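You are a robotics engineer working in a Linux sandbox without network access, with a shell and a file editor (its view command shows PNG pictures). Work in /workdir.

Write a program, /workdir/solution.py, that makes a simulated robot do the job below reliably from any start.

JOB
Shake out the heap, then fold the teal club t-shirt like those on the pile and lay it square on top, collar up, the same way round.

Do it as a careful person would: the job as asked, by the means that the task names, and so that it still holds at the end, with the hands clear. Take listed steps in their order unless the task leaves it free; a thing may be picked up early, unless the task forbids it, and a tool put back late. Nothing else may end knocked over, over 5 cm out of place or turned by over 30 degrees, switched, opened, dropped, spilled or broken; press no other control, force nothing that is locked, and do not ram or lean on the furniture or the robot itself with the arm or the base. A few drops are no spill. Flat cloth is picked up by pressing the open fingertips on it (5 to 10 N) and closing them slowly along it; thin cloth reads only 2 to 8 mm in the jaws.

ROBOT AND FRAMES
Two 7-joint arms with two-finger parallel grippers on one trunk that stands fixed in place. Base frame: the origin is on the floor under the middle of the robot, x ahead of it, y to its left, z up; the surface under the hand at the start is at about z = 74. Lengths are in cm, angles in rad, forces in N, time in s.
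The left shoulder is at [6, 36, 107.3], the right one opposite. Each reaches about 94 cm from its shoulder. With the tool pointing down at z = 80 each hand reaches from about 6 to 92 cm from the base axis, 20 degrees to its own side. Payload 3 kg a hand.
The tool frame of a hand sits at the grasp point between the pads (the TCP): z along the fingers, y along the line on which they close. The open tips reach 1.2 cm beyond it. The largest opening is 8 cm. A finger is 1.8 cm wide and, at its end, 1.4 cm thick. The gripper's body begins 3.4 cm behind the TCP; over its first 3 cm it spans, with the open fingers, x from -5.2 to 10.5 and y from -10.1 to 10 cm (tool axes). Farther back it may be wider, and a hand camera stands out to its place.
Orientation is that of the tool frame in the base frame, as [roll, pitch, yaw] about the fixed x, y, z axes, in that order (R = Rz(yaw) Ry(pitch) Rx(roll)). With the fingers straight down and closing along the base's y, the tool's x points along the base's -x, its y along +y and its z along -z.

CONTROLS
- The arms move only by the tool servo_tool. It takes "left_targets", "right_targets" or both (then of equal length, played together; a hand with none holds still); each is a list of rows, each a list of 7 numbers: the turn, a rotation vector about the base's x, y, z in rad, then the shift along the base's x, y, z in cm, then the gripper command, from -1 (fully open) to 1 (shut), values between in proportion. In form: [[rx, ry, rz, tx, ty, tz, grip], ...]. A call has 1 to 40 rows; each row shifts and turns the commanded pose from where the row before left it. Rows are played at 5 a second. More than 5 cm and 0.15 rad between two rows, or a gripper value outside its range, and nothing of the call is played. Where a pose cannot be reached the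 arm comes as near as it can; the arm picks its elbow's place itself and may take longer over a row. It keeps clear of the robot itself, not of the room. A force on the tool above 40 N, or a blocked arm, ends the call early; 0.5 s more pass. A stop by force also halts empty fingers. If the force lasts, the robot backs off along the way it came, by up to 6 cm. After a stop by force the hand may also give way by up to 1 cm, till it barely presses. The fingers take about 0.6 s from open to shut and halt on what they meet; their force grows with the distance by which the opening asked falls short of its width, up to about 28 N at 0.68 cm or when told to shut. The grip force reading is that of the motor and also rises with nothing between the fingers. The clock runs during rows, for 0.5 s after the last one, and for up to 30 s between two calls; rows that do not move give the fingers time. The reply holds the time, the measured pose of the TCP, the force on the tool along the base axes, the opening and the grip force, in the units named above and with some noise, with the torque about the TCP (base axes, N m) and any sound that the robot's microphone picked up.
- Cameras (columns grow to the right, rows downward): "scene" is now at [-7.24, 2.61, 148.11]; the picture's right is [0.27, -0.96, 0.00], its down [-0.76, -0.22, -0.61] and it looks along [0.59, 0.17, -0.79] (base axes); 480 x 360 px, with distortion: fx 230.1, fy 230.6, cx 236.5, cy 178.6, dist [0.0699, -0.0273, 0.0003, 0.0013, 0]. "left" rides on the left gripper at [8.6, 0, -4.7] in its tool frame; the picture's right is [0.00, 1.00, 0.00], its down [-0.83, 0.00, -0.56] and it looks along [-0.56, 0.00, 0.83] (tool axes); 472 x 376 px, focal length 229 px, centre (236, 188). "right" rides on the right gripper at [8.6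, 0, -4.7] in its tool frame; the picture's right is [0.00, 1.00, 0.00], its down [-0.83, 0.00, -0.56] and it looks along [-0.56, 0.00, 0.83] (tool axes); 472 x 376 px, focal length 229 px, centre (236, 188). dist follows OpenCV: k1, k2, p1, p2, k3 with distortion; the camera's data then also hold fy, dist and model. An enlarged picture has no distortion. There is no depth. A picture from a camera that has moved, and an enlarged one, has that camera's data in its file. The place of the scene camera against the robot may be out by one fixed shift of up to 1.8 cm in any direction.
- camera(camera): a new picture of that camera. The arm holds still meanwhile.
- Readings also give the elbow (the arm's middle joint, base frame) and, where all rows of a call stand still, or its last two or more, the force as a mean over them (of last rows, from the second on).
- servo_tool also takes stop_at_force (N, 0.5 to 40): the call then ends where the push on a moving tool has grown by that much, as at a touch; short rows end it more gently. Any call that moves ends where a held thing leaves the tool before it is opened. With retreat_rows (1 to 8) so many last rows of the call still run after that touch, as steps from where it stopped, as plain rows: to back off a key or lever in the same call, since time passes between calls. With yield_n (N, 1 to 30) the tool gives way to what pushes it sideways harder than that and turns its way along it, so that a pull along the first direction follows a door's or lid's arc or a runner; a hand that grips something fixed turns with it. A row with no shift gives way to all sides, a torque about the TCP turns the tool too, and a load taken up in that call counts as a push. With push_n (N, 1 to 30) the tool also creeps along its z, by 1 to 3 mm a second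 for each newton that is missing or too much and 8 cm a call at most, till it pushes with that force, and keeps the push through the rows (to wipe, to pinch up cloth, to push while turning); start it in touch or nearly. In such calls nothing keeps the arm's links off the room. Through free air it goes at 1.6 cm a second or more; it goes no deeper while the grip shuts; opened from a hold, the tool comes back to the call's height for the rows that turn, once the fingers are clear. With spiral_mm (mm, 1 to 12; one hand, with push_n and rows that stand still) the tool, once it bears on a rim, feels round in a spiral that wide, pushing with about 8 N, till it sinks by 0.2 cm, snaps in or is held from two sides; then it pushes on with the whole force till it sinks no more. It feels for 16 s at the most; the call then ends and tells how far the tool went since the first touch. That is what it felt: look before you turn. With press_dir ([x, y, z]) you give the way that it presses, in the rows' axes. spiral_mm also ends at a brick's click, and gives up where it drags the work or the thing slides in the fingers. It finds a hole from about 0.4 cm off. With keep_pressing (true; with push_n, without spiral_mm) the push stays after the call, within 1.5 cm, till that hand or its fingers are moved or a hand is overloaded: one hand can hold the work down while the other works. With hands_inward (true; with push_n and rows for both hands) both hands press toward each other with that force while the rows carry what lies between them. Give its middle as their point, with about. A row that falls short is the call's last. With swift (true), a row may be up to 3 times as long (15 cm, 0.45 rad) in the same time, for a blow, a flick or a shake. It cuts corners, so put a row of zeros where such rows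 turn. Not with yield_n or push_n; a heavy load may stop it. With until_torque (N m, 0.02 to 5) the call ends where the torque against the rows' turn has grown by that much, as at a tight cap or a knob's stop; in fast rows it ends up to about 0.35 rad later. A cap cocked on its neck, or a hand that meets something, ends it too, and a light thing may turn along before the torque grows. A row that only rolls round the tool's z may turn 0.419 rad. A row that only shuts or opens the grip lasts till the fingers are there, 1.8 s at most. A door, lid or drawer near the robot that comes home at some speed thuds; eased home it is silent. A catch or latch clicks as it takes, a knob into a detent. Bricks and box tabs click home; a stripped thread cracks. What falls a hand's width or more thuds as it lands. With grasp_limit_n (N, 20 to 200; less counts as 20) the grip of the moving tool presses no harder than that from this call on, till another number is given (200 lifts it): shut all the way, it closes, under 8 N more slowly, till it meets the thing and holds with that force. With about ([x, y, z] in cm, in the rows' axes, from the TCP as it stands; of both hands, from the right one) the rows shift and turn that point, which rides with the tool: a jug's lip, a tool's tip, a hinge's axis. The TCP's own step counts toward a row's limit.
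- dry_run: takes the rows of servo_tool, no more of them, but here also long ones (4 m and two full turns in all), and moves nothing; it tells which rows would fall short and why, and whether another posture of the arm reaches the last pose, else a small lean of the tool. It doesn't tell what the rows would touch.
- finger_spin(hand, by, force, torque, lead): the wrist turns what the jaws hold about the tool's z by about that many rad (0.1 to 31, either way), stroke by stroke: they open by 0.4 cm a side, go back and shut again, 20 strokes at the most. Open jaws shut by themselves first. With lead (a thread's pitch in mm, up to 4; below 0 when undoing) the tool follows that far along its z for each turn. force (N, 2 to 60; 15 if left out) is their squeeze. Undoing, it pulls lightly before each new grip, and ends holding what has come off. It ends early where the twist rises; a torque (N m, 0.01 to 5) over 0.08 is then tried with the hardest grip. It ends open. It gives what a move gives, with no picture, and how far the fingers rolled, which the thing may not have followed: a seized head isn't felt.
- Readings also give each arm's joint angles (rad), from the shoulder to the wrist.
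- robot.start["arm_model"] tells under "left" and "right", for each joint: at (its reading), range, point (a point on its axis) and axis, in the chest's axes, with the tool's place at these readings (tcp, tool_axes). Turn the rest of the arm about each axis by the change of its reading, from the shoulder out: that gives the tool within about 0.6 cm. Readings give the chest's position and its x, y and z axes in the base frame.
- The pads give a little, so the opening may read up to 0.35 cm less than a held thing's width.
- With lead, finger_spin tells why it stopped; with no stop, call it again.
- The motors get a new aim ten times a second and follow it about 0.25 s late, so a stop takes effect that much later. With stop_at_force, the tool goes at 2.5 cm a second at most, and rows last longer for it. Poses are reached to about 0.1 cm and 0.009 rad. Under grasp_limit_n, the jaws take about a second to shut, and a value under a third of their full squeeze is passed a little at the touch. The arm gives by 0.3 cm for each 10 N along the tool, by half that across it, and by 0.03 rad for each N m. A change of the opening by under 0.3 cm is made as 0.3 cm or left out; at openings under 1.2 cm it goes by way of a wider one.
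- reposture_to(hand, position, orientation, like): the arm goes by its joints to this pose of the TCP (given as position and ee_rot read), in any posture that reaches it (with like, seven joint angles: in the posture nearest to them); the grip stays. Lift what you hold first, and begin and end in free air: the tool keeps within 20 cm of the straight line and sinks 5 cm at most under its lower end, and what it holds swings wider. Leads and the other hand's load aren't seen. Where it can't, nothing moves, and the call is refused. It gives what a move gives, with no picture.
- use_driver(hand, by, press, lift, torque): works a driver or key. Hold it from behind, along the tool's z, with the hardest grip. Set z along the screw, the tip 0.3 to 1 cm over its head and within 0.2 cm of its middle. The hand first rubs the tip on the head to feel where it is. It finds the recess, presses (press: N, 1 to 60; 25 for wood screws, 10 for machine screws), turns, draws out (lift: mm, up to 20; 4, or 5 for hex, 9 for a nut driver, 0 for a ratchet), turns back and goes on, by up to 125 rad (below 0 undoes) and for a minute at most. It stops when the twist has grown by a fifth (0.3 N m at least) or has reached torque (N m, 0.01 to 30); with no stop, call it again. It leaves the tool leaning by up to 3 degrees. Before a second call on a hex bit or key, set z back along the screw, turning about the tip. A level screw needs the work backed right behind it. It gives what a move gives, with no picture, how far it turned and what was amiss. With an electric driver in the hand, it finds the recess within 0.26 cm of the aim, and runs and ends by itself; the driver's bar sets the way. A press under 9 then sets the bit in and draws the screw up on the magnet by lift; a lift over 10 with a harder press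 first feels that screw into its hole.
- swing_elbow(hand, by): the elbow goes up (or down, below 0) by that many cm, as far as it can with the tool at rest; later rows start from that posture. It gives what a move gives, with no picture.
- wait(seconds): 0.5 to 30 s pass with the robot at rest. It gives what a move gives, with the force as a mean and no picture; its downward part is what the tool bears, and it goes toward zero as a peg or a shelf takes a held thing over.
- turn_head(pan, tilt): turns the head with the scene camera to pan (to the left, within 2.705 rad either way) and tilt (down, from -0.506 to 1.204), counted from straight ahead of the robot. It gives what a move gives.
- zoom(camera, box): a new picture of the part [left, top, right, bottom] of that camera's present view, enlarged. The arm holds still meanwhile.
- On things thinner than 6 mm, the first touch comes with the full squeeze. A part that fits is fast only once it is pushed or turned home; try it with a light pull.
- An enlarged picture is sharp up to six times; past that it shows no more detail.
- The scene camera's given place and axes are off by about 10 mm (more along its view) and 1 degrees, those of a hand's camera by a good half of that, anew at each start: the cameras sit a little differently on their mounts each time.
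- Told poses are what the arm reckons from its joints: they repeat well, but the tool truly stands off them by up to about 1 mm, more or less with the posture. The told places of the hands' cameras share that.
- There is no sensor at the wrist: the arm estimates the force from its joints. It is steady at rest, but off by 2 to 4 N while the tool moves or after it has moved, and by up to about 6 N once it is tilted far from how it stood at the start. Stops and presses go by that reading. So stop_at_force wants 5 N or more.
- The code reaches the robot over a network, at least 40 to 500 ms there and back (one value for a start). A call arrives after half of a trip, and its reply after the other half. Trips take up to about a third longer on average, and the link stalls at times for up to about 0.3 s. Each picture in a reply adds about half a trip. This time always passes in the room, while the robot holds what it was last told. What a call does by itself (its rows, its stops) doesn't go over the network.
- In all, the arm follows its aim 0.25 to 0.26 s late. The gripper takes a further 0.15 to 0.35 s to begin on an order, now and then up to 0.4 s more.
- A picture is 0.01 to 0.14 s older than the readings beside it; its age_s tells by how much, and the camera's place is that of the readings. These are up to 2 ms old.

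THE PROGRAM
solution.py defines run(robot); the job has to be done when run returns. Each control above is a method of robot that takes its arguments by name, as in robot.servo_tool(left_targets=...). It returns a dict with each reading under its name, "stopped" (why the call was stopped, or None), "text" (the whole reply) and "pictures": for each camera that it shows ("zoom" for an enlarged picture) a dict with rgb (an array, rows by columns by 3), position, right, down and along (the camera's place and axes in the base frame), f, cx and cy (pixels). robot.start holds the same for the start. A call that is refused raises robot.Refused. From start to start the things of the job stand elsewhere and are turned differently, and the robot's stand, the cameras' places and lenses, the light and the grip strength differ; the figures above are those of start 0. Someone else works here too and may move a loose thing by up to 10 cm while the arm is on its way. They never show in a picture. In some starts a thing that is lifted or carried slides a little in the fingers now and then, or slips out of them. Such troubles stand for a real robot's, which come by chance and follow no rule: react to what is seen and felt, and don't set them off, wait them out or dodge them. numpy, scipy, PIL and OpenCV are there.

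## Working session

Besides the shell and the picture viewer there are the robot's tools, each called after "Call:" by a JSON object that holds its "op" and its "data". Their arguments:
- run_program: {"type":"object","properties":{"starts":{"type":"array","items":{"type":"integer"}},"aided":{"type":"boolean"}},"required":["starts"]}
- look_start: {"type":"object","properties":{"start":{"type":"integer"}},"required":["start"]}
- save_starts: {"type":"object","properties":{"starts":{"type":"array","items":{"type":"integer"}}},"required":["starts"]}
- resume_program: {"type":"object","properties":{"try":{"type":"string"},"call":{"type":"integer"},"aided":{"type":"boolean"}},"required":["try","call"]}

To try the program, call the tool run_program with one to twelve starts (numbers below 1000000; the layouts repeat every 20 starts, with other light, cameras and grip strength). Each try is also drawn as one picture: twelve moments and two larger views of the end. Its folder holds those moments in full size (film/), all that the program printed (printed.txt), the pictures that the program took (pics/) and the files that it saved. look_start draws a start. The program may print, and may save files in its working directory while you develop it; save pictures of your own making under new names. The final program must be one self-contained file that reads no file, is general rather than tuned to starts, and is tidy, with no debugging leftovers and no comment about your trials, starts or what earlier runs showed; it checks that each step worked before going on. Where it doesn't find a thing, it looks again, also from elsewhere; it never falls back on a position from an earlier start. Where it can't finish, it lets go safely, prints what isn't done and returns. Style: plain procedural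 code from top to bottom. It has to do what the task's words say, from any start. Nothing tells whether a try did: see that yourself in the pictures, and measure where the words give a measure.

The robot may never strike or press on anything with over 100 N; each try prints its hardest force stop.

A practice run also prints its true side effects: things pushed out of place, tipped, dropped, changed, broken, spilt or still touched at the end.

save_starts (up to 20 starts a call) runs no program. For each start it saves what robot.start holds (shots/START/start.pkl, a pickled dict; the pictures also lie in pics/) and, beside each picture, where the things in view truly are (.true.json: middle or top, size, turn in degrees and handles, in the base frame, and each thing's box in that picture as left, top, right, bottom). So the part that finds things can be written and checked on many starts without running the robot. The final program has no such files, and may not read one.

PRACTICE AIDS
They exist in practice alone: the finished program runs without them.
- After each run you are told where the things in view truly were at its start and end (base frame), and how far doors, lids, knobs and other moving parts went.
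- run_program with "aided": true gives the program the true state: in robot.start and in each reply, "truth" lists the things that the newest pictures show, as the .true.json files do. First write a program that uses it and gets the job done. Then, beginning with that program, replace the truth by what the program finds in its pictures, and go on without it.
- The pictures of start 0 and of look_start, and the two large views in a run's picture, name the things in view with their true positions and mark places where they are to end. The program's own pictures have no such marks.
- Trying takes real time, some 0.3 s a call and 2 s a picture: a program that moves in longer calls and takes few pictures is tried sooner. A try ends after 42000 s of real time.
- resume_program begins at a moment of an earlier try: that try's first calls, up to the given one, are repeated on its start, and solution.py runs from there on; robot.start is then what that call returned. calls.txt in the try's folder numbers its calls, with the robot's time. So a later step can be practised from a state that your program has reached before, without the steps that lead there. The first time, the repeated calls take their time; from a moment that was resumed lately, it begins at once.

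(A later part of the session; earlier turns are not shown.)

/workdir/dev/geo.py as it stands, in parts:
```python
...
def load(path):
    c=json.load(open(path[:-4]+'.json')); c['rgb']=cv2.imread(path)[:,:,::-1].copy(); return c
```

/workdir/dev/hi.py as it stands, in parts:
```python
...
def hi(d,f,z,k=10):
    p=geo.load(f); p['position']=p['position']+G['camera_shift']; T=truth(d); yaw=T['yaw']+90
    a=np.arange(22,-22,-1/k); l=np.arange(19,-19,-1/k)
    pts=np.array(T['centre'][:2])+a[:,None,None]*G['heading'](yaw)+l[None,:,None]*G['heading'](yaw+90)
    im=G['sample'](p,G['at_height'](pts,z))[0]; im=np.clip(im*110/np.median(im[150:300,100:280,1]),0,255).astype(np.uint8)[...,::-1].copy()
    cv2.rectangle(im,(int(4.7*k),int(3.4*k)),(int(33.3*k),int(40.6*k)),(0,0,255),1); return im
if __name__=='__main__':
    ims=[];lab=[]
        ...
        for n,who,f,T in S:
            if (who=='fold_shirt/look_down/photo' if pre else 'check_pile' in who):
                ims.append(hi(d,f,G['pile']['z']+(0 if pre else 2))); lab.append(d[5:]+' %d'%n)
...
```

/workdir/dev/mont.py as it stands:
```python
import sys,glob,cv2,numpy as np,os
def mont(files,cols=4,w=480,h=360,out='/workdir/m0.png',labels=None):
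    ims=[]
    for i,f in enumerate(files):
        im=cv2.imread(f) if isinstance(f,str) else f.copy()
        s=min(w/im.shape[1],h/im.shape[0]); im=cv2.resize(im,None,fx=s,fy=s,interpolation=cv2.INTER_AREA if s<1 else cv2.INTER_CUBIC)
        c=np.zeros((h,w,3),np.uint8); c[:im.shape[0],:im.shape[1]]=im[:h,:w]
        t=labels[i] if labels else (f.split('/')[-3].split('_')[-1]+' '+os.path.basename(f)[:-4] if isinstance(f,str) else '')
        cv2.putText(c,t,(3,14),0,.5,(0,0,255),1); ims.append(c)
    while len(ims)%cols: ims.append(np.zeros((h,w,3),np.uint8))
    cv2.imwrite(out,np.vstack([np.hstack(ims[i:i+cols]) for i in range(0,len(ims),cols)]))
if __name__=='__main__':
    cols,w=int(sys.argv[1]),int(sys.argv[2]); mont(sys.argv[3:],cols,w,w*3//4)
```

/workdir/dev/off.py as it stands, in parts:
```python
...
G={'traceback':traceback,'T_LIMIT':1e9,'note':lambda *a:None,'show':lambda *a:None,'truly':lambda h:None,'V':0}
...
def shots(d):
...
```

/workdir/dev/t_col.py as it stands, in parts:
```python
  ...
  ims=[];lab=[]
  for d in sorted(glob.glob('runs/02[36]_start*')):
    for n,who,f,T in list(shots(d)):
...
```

View /workdir/m0.png

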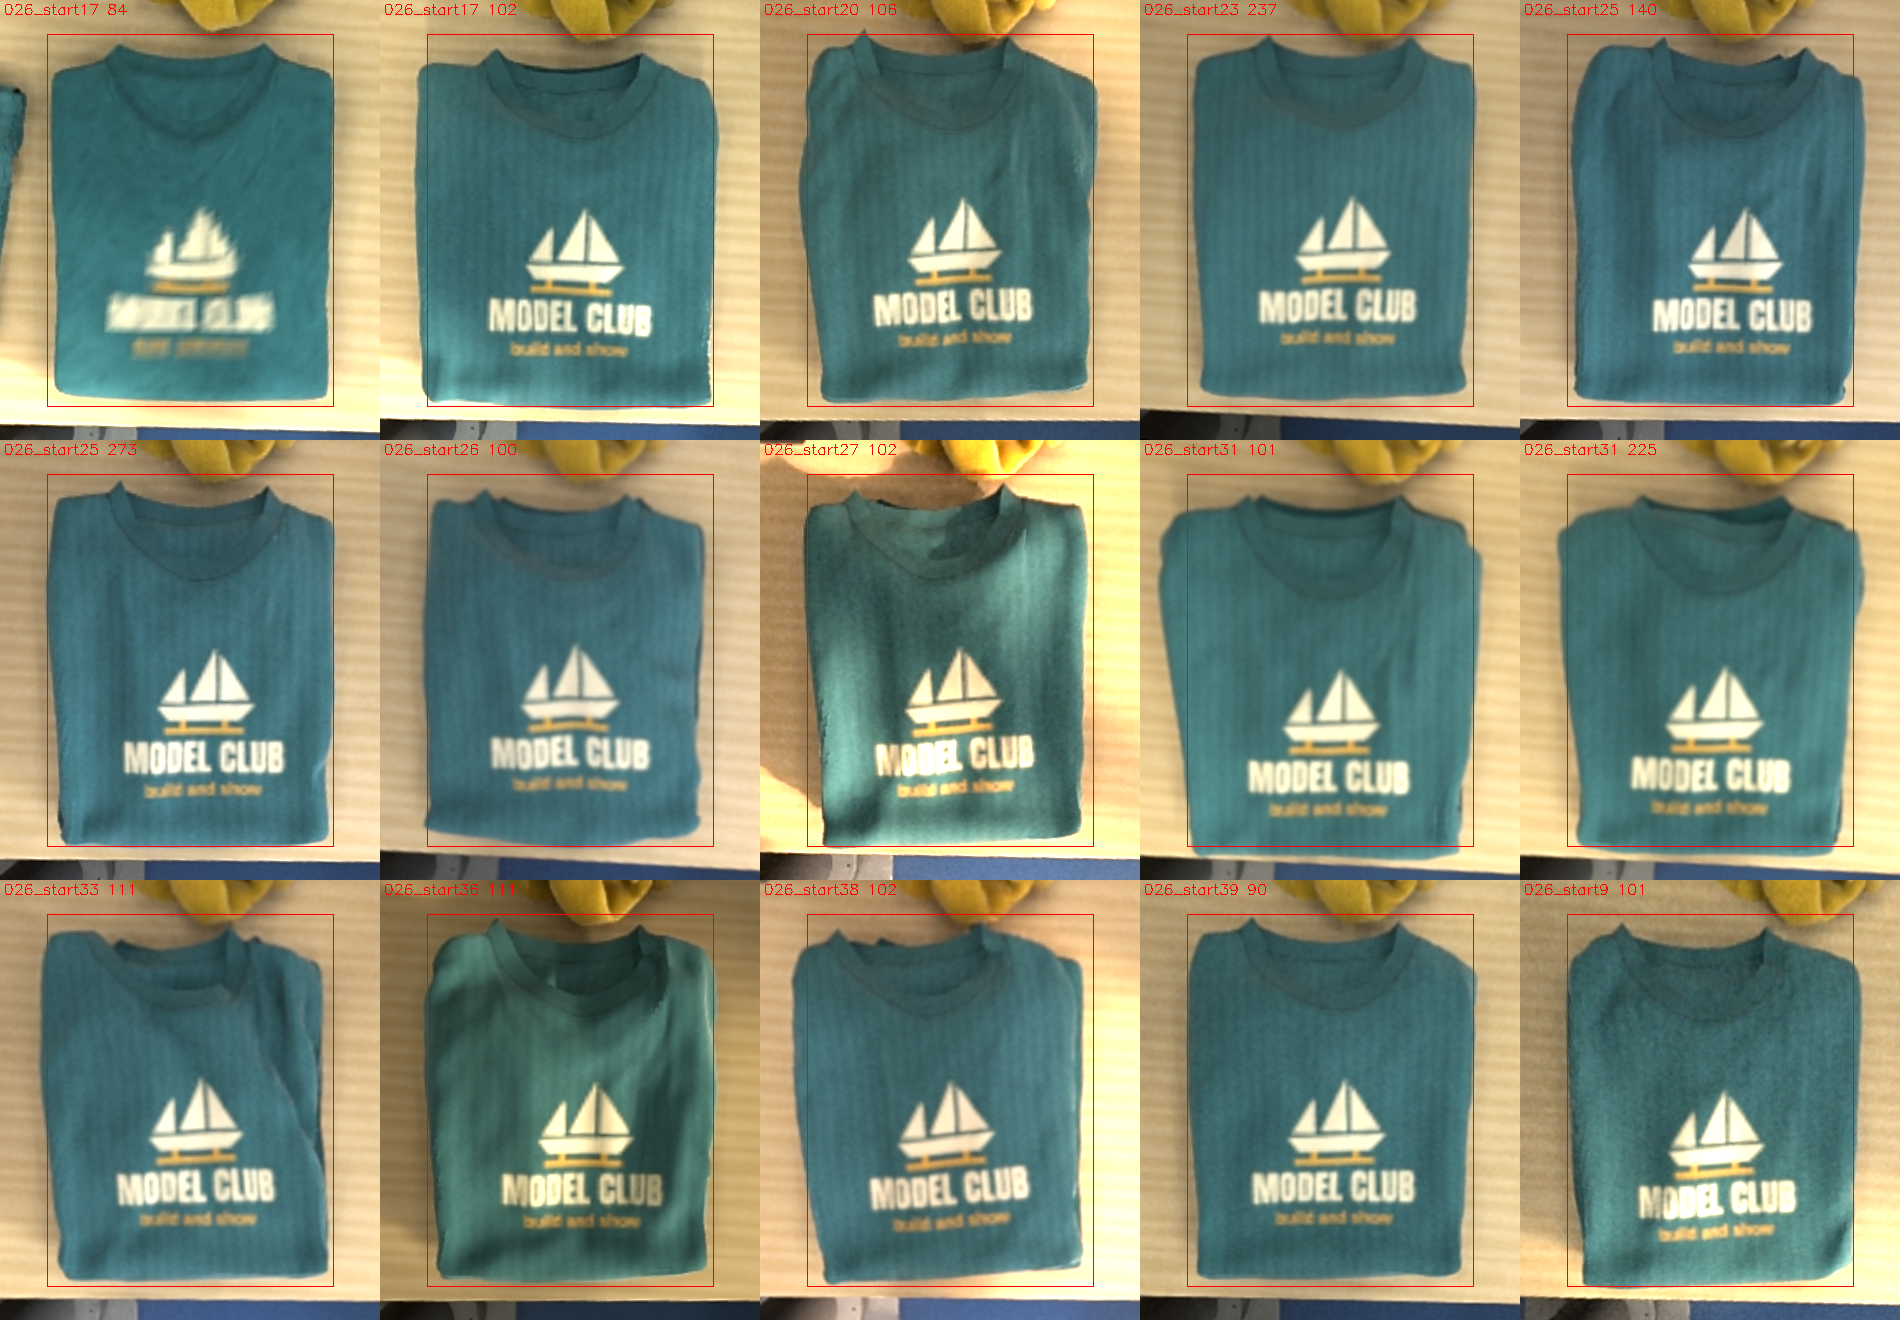

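```bash
cd /workdir; grep -h "# truth" runs/026_start{17,26,31,33}/log.txt; python3 - <<'E'
import json,glob
for s in (17,6,11):
  for f in glob.glob(f'/workdir/shots/{s}/pics/*scene*.true.json'):
    for t in json.load(open(f))['things']:
        if 'folded' in t['name']: print(s,t)
E
ls runs/026_start17; cat runs/026_start17/printed.txt | tail -20
```

```text
  # truth {'name': 'teal club t-shirt', 'centre': [44.4, -32.6, 79.5], 'corners': [[61.1, -45.0, 78.9], [60.0, -17.0, 79.0], [27.9, -20.5, 80.2], [29.8, -47.1, 81.4]], 'top_z': 82.5, 'own_corners': [[58.7, -26.6, 78.3], [60.9, -40.3, 78.6], [51.3, -33.6, 78.8], [53.7, -33.0, 80.1]], 'lies_open': 0.28, 'neck': [61.1, -31.7, 78.1]}
  # truth {'name': 'teal club t-shirt', 'centre': [46.1, -33.7, 79.8], 'corners': [[64.0, -45.3, 78.2], [61.5, -18.8, 79.1], [30.5, -22.4, 80.5], [33.2, -48.5, 79.5]], 'top_z': 83.0, 'own_corners': [[58.3, -27.2, 78.6], [58.3, -40.2, 78.1], [54.5, -30.8, 81.0], [53.9, -33.0, 78.7]], 'lies_open': 0.27, 'neck': [63.1, -30.7, 78.1]}
  # truth {'name': 'teal club t-shirt', 'centre': [44.9, -32.4, 79.1], 'corners': [[60.0, -46.5, 77.7], [57.7, -15.6, 79.9], [27.4, -21.6, 79.8], [29.8, -47.4, 79.1]], 'top_z': 81.7, 'own_corners': [[60.5, -23.0, 78.5], [62.5, -40.4, 78.1], [52.6, -29.5, 79.2], [53.3, -33.3, 78.4]], 'lies_open': 0.29, 'neck': [61.6, -30.3, 78.2]}
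  # truth {'name': 'teal club t-shirt', 'centre': [45.0, -32.9, 79.2], 'corners': [[61.0, -45.3, 80.6], [58.6, -16.6, 78.9], [28.0, -22.2, 79.4], [29.8, -46.2, 79.4]], 'top_z': 81.9, 'own_corners': [[58.7, -28.8, 80.5], [61.9, -41.0, 78.2], [51.5, -28.1, 79.8], [54.4, -33.4, 79.3]], 'lies_open': 0.27, 'neck': [61.2, -31.9, 79.1]}
  # truth {'name': 'teal club t-shirt', 'centre': [44.6, -37.6, 79.5], 'corners': [[60.1, -50.6, 79.1], [61.9, -25.1, 80.9], [29.0, -25.9, 80.0], [29.3, -51.2, 80.5]], 'top_z': 82.3, 'own_corners': [[59.4, -32.2, 79.6], [57.2, -43.7, 78.3], [53.2, -36.2, 79.7], [50.9, -37.8, 78.6]], 'lies_open': 0.27, 'neck': [61.6, -35.1, 78.1]}
17 {'name': 'folded club t-shirt', 'centre': [46.3, -32.8, 76.9], 'size': [28.6, 37.2, 2.0], 'yaw': -87.0, 'tilt': 0, 'foot_top_z': [76.0, 77.9], 'box': [297, 168, 381, 244]}
17 {'name': 'folded club t-shirt', 'centre': [47.2, -33.2, 74.9], 'size': [28.6, 37.2, 2.0], 'yaw': -88.0, 'tilt': 0, 'foot_top_z': [73.6, 76.2], 'box': [298, 186, 378, 248]}
6 {'name': 'folded club t-shirt', 'centre': [48.5, -34.4, 76.9], 'size': [28.6, 37.2, 2.0], 'yaw': -83.0, 'tilt': 0, 'foot_top_z': [76.0, 77.9], 'box': [319, 154, 427, 240]}
6 {'name': 'folded club t-shirt', 'centre': [49.2, -34.5, 74.9], 'size': [28.6, 37.2, 2.0], 'yaw': -85.0, 'tilt': 0, 'foot_top_z': [73.6, 76.2], 'box': [319, 166, 424, 245]}
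11 {'name': 'folded club t-shirt', 'centre': [47.3, -32.8, 76.9], 'size': [28.6, 37.2, 2.0], 'yaw': -85.0, 'tilt': 0, 'foot_top_z': [76.0, 77.9], 'box': [318, 164, 408, 247]}
11 {'name': 'folded club t-shirt', 'centre': [48.0, -33.0, 74.9], 'size': [28.6, 37.2, 2.0], 'yaw': -86.0, 'tilt': 0, 'foot_top_z': [73.6, 76.2], 'box': [318, 179, 405, 251]}
calls.txt
d011_pile.png
d014_heap.png
d024_tip.png
d035_tip.png
d044_scene.png
d048_diagonal.png
d060_flat.png
d070_flat.png
d084_pile.png
d087_strip.png
d102_pile.png
film
film.png
log.txt
pics
printed.txt
solution.py
state.pkl
PLACED print [-0.3 -0.2] -1 far -0.7 near 0.8 left [0.9 1.2 1.3 1.2 1.2] right [-0.4 -0.   0.2  0.4  0.4] bulge 0.3 wide 1.7 t 239.1
DONE
calls 102 sim 239.1 real 5853
```

```bash
cd /workdir; ls runs/026_start26/film; python3 -c "
from PIL import Image
import glob
for f in sorted(glob.glob('runs/026_start26/film/*')): print(f,Image.open(f).size)"
```

```text
00_0s.png
01_20s.png
02_43s.png
03_52s.png
04_72s.png
05_75s.png
06_111s.png
07_128s.png
08_156s.png
09_195s.png
10_252s.png
11_281s.png
runs/026_start26/film/00_0s.png (640, 400)
runs/026_start26/film/01_20s.png (640, 400)
runs/026_start26/film/02_43s.png (640, 400)
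runs/026_start26/film/03_52s.png (640, 400)
runs/026_start26/film/04_72s.png (640, 400)
runs/026_start26/film/05_75s.png (640, 400)
runs/026_start26/film/06_111s.png (640, 400)
runs/026_start26/film/07_128s.png (640, 400)
runs/026_start26/film/08_156s.png (640, 400)
runs/026_start26/film/09_195s.png (640, 400)
runs/026_start26/film/10_252s.png (640, 400)
runs/026_start26/film/11_281s.png (640, 400)
```

View /workdir/runs/026_start26/film.png

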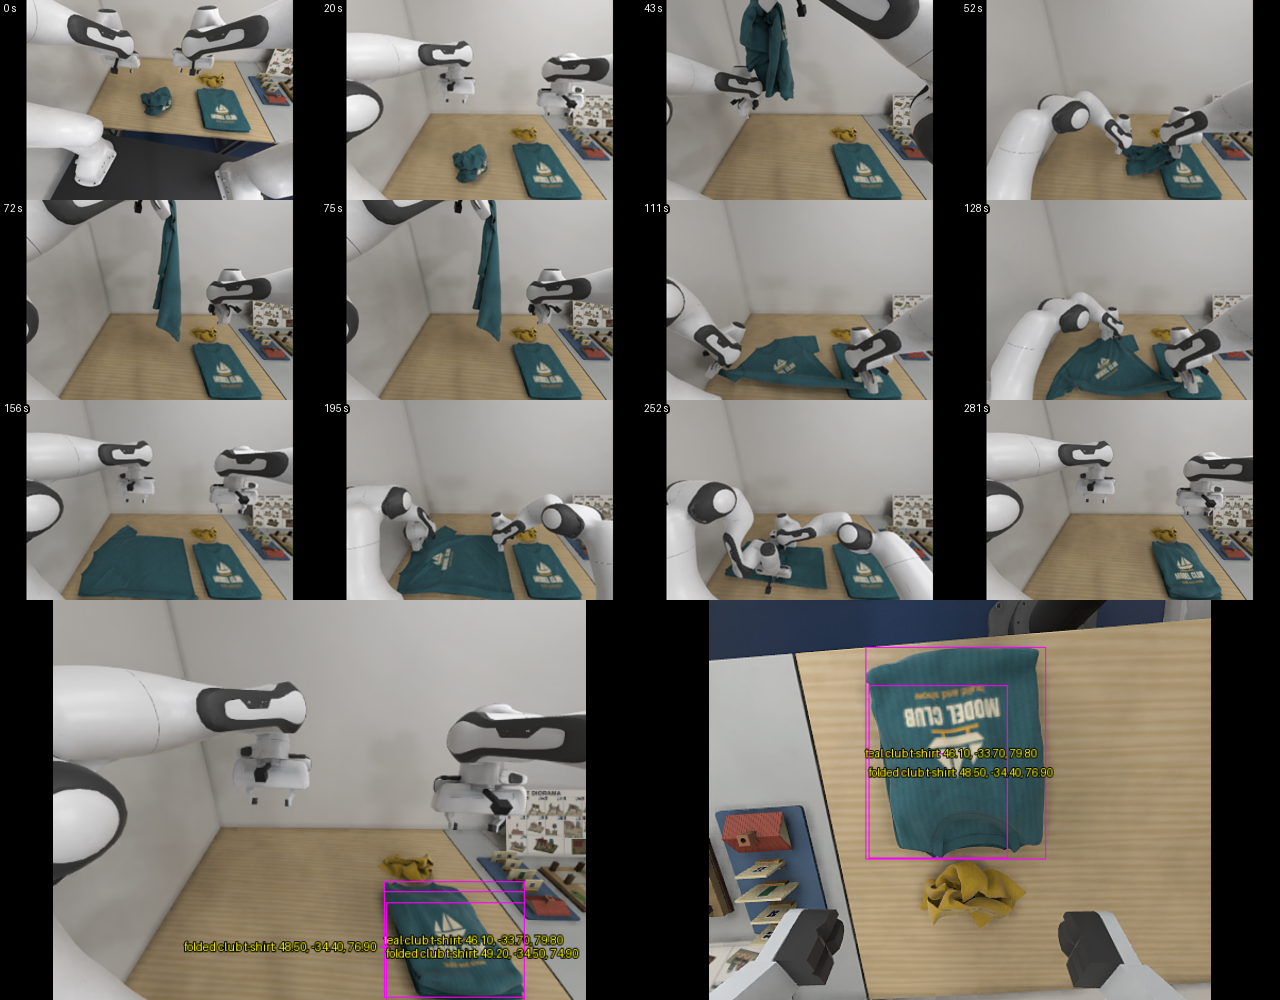

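```bash
cd /workdir; cat > dev/t_cre.py <<'E'
from hi import *
def crease(p,z,dbg=None,k=8):
    P=G['pile']; a=np.arange(P['length']/2-2,3-P['length']/2,-1/k); l=np.arange(P['width']/2,-P['width']/2,-1/k)
    pts=P['centre']+a[:,None,None]*P['ahead']+l[None,:,None]*P['left']
    rgb=G['sample'](p,G['at_height'](pts,z))[0]
    g=np.log(rgb[...,1]+rgb[...,2]+10)
    plain=cv2.erode(G['teal'](rgb).astype(np.uint8),np.ones((2*k+1,)*2))>0
    plain&=(abs(l)<P['width']/2-2)[None]&(a<P['length']/2-9.5)[:,None]|((abs(l)<P['width']/2-2)&(abs(l)>11))[None]&False
    d=(cv2.GaussianBlur(g,(0,0),1.2)-cv2.GaussianBlur(g,(0,0),3.5))*plain
    best=np.zeros_like(d); n=8*k+1
    for ang in range(0,180,6):
        ker=np.zeros((n,n),np.float32); ker[n//2]=1
        ker=cv2.warpAffine(ker,cv2.getRotationMatrix2D((n//2,n//2),ang,1),(n,n)); ker/=ker.sum()
        best=np.maximum(best,abs(cv2.filter2D(np.clip(d,-.08,.08),-1,ker,borderType=cv2.BORDER_CONSTANT)))
    if dbg is not None: dbg.append(np.hstack([np.clip(rgb*110/np.median(rgb[...,1]),0,255)[...,::-1],np.repeat(np.clip(128+d*1500,0,255)[...,None],3,2)]).astype(np.uint8))
    return best.max(),np.median(best[plain])
if __name__=='__main__':
  ims=[];lab=[]
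  for d in sorted(glob.glob('runs/02[36]_start*')):
    for n,who,f,T in list(shots(d)):
        if 'check_pile' in who:
            p=geo.load(f); p['position']=p['position']+G['camera_shift']
            r=crease(p,G['pile']['z']+2,ims); lab.append(d[5:].replace('_start','/')+' %.3f'%r[0]); print(d,'%.3f %.3f'%r)
  mont(ims,4,440,240,labels=lab)
E
python3 dev/t_cre.py
```

```text
runs/023_start1 0.038 0.008
runs/023_start10 0.026 0.008
runs/023_start12 0.039 0.011
runs/023_start12 0.038 0.010
runs/023_start14 0.028 0.009
runs/023_start15 0.024 0.008
runs/023_start2 0.024 0.008
runs/023_start4 0.077 0.011
runs/023_start8 0.047 0.009
runs/026_start17 0.026 0.009
runs/026_start20 0.041 0.010
runs/026_start23 0.022 0.007
runs/026_start25 0.040 0.009
runs/026_start25 0.034 0.009
runs/026_start26 0.023 0.007
runs/026_start27 0.045 0.013
runs/026_start31 0.038 0.008
runs/026_start31 0.023 0.008
runs/026_start33 0.048 0.008
runs/026_start36 0.050 0.012
runs/026_start38 0.026 0.008
runs/026_start39 0.025 0.008
runs/026_start9 0.026 0.009
```

View /workdir/m0.png

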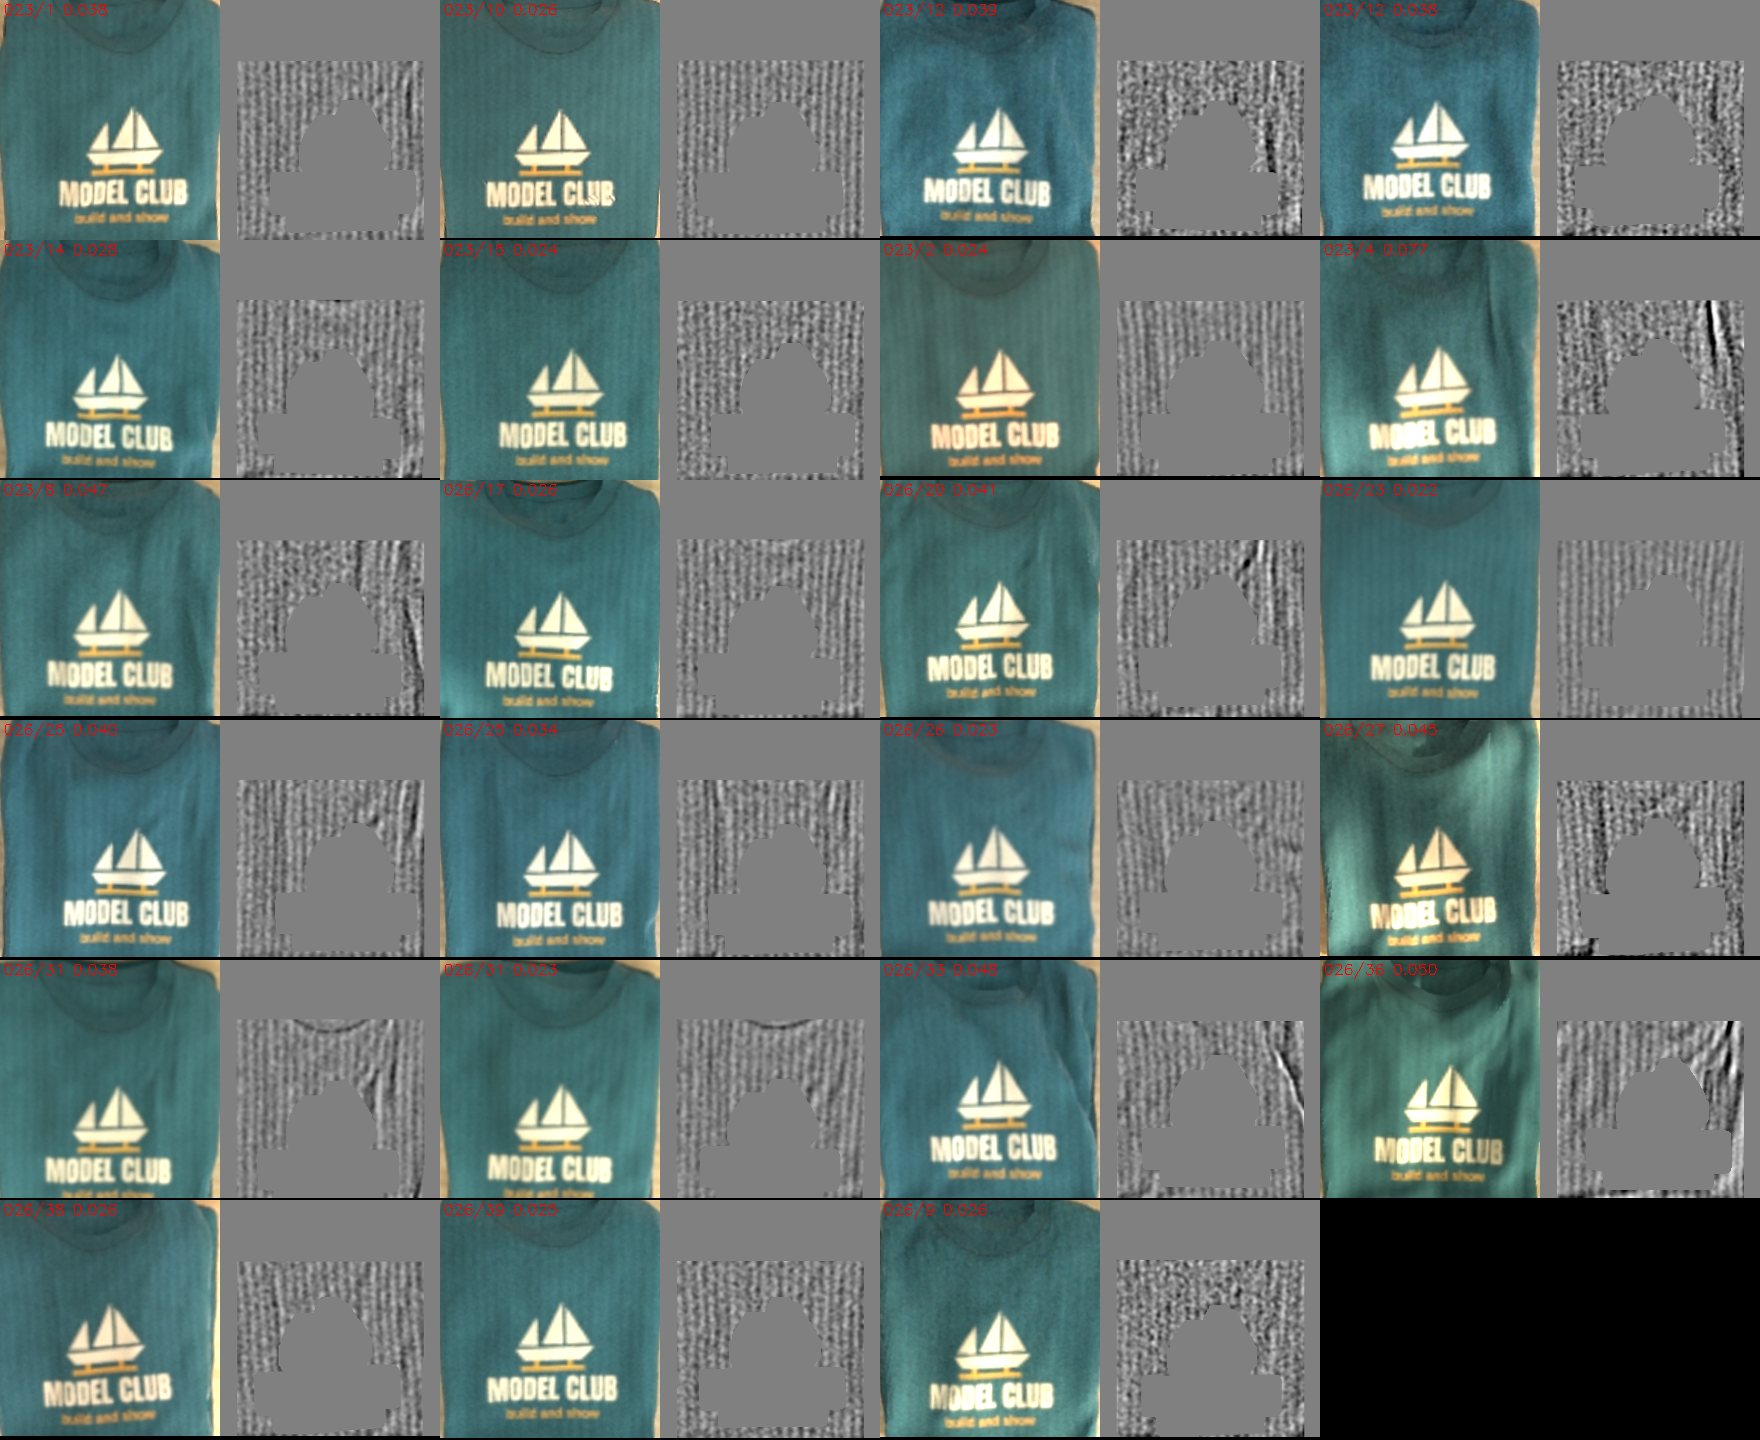

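```bash
cd /workdir; cat > dev/hs.py <<'E'
from off import *
ims=[];lab=[]
for d in sys.argv[2:]:
    for n,who,f,T in list(shots(d)):
        if 'take_half_line' in who:
            p=geo.load(f); p['position']=p['position']+G['camera_shift']
            try: pose=G['find_strip'](p)[0]
            except G['Lost']: continue
            k=8; u=np.arange(-17,17,1/k); dd=np.arange(-3,72,1/k)
            pts=G['on_shirt'](pose,np.stack(np.meshgrid(u,dd),-1)); im=G['sample'](p,G['at_height'](pts,75.2))[0]
            m=np.median(im[100:500,60:200],(0,1)); im=np.clip((im-m)*220/m[1]+[70,110,115],0,255).astype(np.uint8)[...,::-1].copy()
            if T is not None:
                for q in G['shirt_coordinates'](pose,T[:,:2]): cv2.circle(im,(int((q[0]+17)*k),int((q[1]+3)*k)),3,(0,0,255),-1)
            ims.append(im); lab.append(d[5:]+' %d'%n)
mont(ims,int(sys.argv[1]),272,600,labels=lab)
E
python3 dev/hs.py 7 runs/026_start*
```

```text
(no output)
```

View /workdir/m0.png

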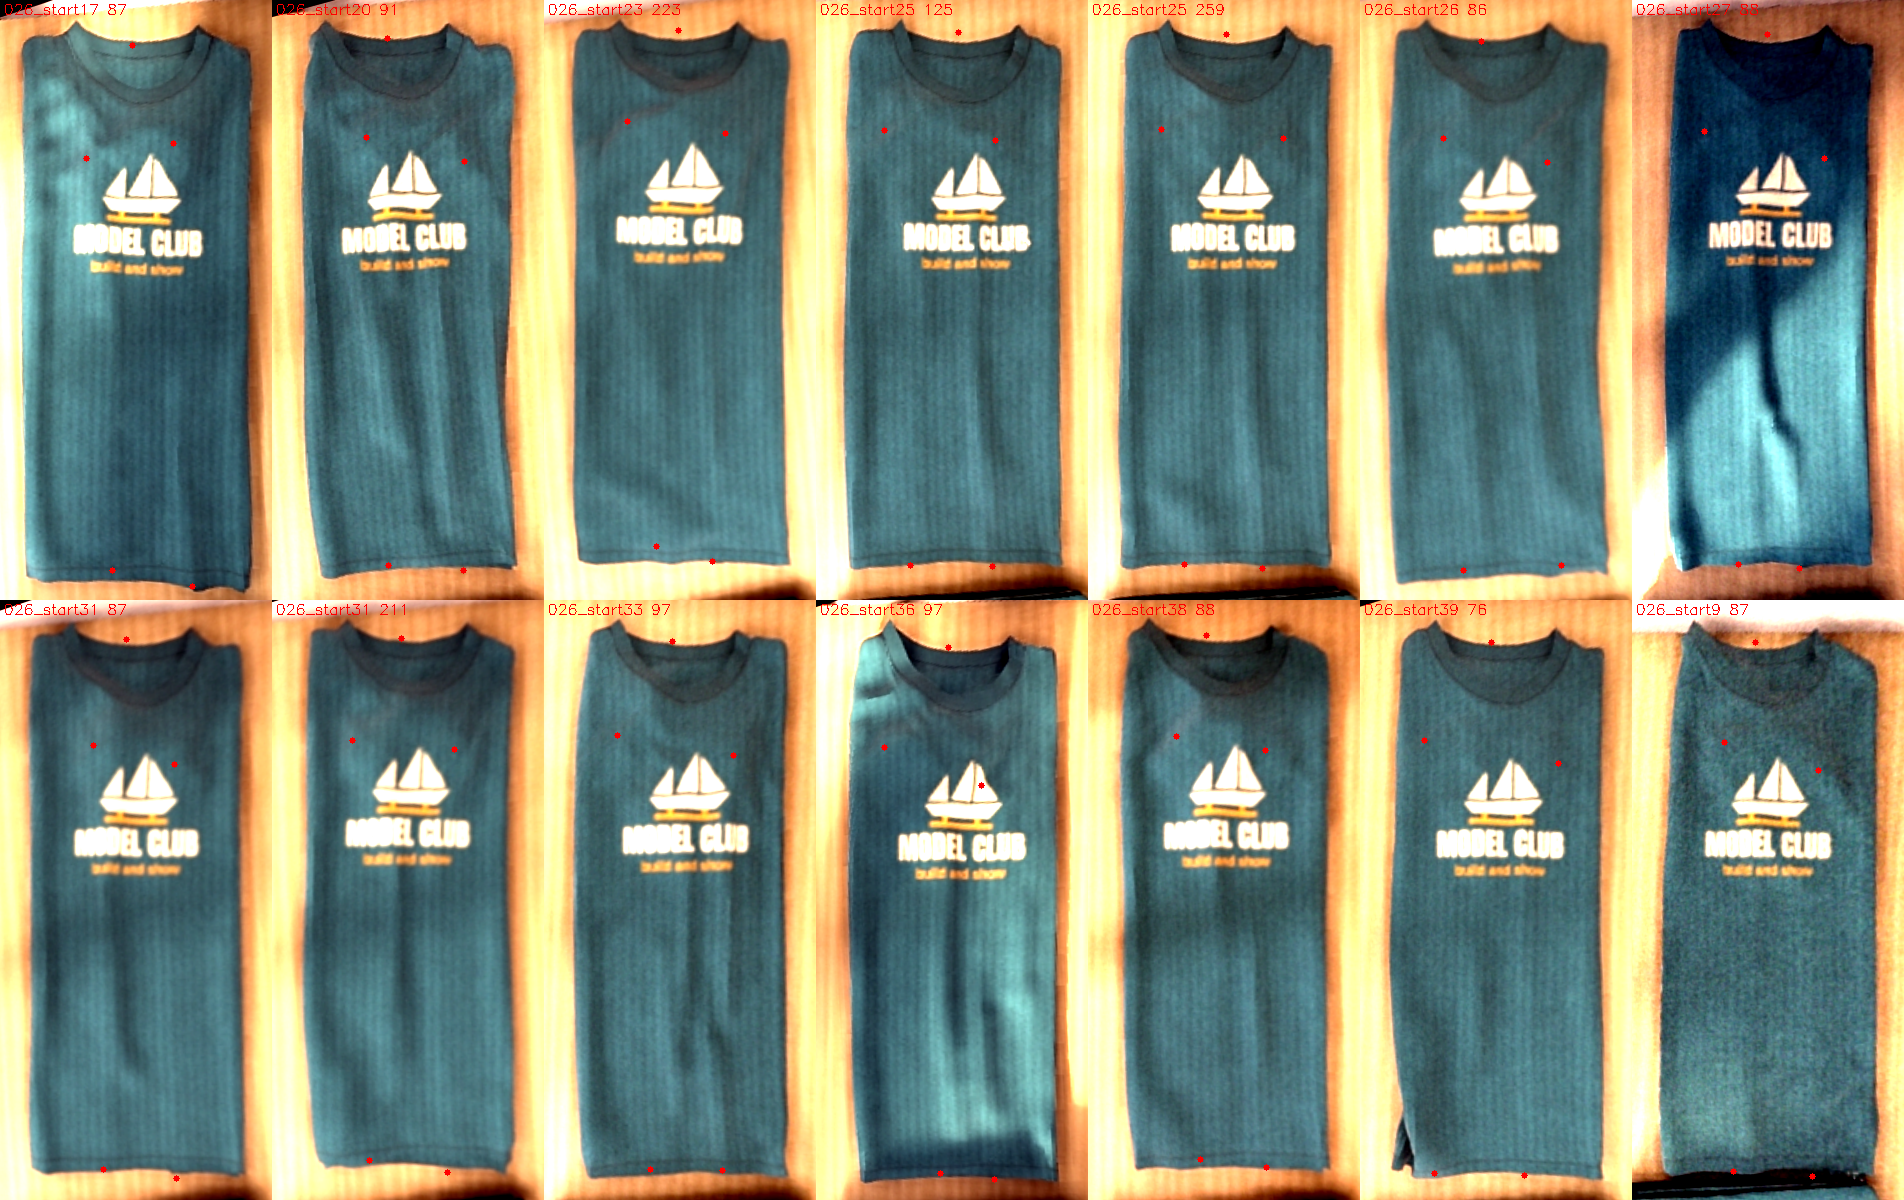

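```bash
cd /workdir; cat > dev/hh.py <<'E'
from off import *
ims=[];lab=[]
for d in sys.argv[2:]:
    S=[s for s in shots(d) if 'lay_on_pile' in s[1]]
    for n,who,f,T in S[::2]:
        im=cv2.imread(f)[110:330,250:450].astype(np.float32); im=np.clip(255*(im/160)**1.0,0,255).astype(np.uint8)
        ims.append(im); lab.append(d[5:]+' %d'%n)
        if T is not None: print(d,n,'neck',G['pile_coordinates'](T[4,:2]).round(1),T[4,2],'sh',G['pile_coordinates'](T[2:4,:2]).round(1).tolist(),'hem',G['pile_coordinates'](T[:2,:2]).round(1).tolist())
mont(ims,int(sys.argv[1]),360,396,labels=lab)
E
python3 dev/hh.py 5 runs/026_start*
```

```text
runs/026_start17 94 neck [27.7  0.7] 86.9 sh [[23.4, -0.8], [25.9, 0.1]] hem [[23.2, 5.2], [25.3, -6.5]]
runs/026_start20 98 neck [26.2  0.7] 85.3 sh [[24.9, 1.1], [21.8, 0.1]] hem [[22.7, 4.7], [22.4, -6.1]]
runs/026_start23 229 neck [26.5 -1.1] 85.4 sh [[25.3, 5.3], [20.7, -0.0]] hem [[21.7, 4.0], [23.0, -4.6]]
runs/026_start25 132 neck [25.7 -1.4] 84.4 sh [[23.6, 2.1], [22.0, 4.8]] hem [[22.4, 5.1], [23.3, -7.0]]
runs/026_start25 265 neck [26.5  0.5] 85.0 sh [[25.1, 6.7], [23.1, -1.6]] hem [[23.2, 5.6], [23.3, -4.5]]
runs/026_start26 92 neck [23.1  1. ] 86.7 sh [[23.5, 3.0], [20.9, -0.2]] hem [[20.5, 5.7], [19.2, -6.2]]
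runs/026_start27 94 neck [25.8  1.6] 85.7 sh [[25.2, 3.3], [21.8, -1.5]] hem [[22.2, 5.2], [20.8, -4.0]]
runs/026_start31 93 neck [24.1  0.4] 84.3 sh [[23.8, 1.7], [21.3, -1.6]] hem [[21.3, 7.5], [23.4, -7.4]]
runs/026_start31 217 neck [26.4  0. ] 85.4 sh [[25.6, 4.2], [23.2, -1.3]] hem [[23.9, 3.1], [23.0, -6.5]]
runs/026_start33 103 neck [25.9  2.6] 86.2 sh [[25.1, 4.3], [21.5, 0.1]] hem [[23.4, 5.4], [22.0, -5.7]]
runs/026_start36 103 neck [25.2  0.9] 85.6 sh [[24.9, 5.0], [22.8, -0.6]] hem [[22.1, 4.4], [21.8, -6.2]]
runs/026_start38 94 neck [24.5  3.3] 85.9 sh [[24.2, 5.1], [21.7, -1.4]] hem [[20.0, 4.9], [20.0, -4.4]]
runs/026_start39 82 neck [27.1  0.7] 85.8 sh [[26.1, 5.8], [22.9, -2.0]] hem [[22.8, 5.1], [23.7, -4.3]]
runs/026_start9 93 neck [27.2  3.3] 85.2 sh [[25.8, 1.3], [22.3, 0.5]] hem [[22.6, 5.7], [19.5, -4.1]]
```

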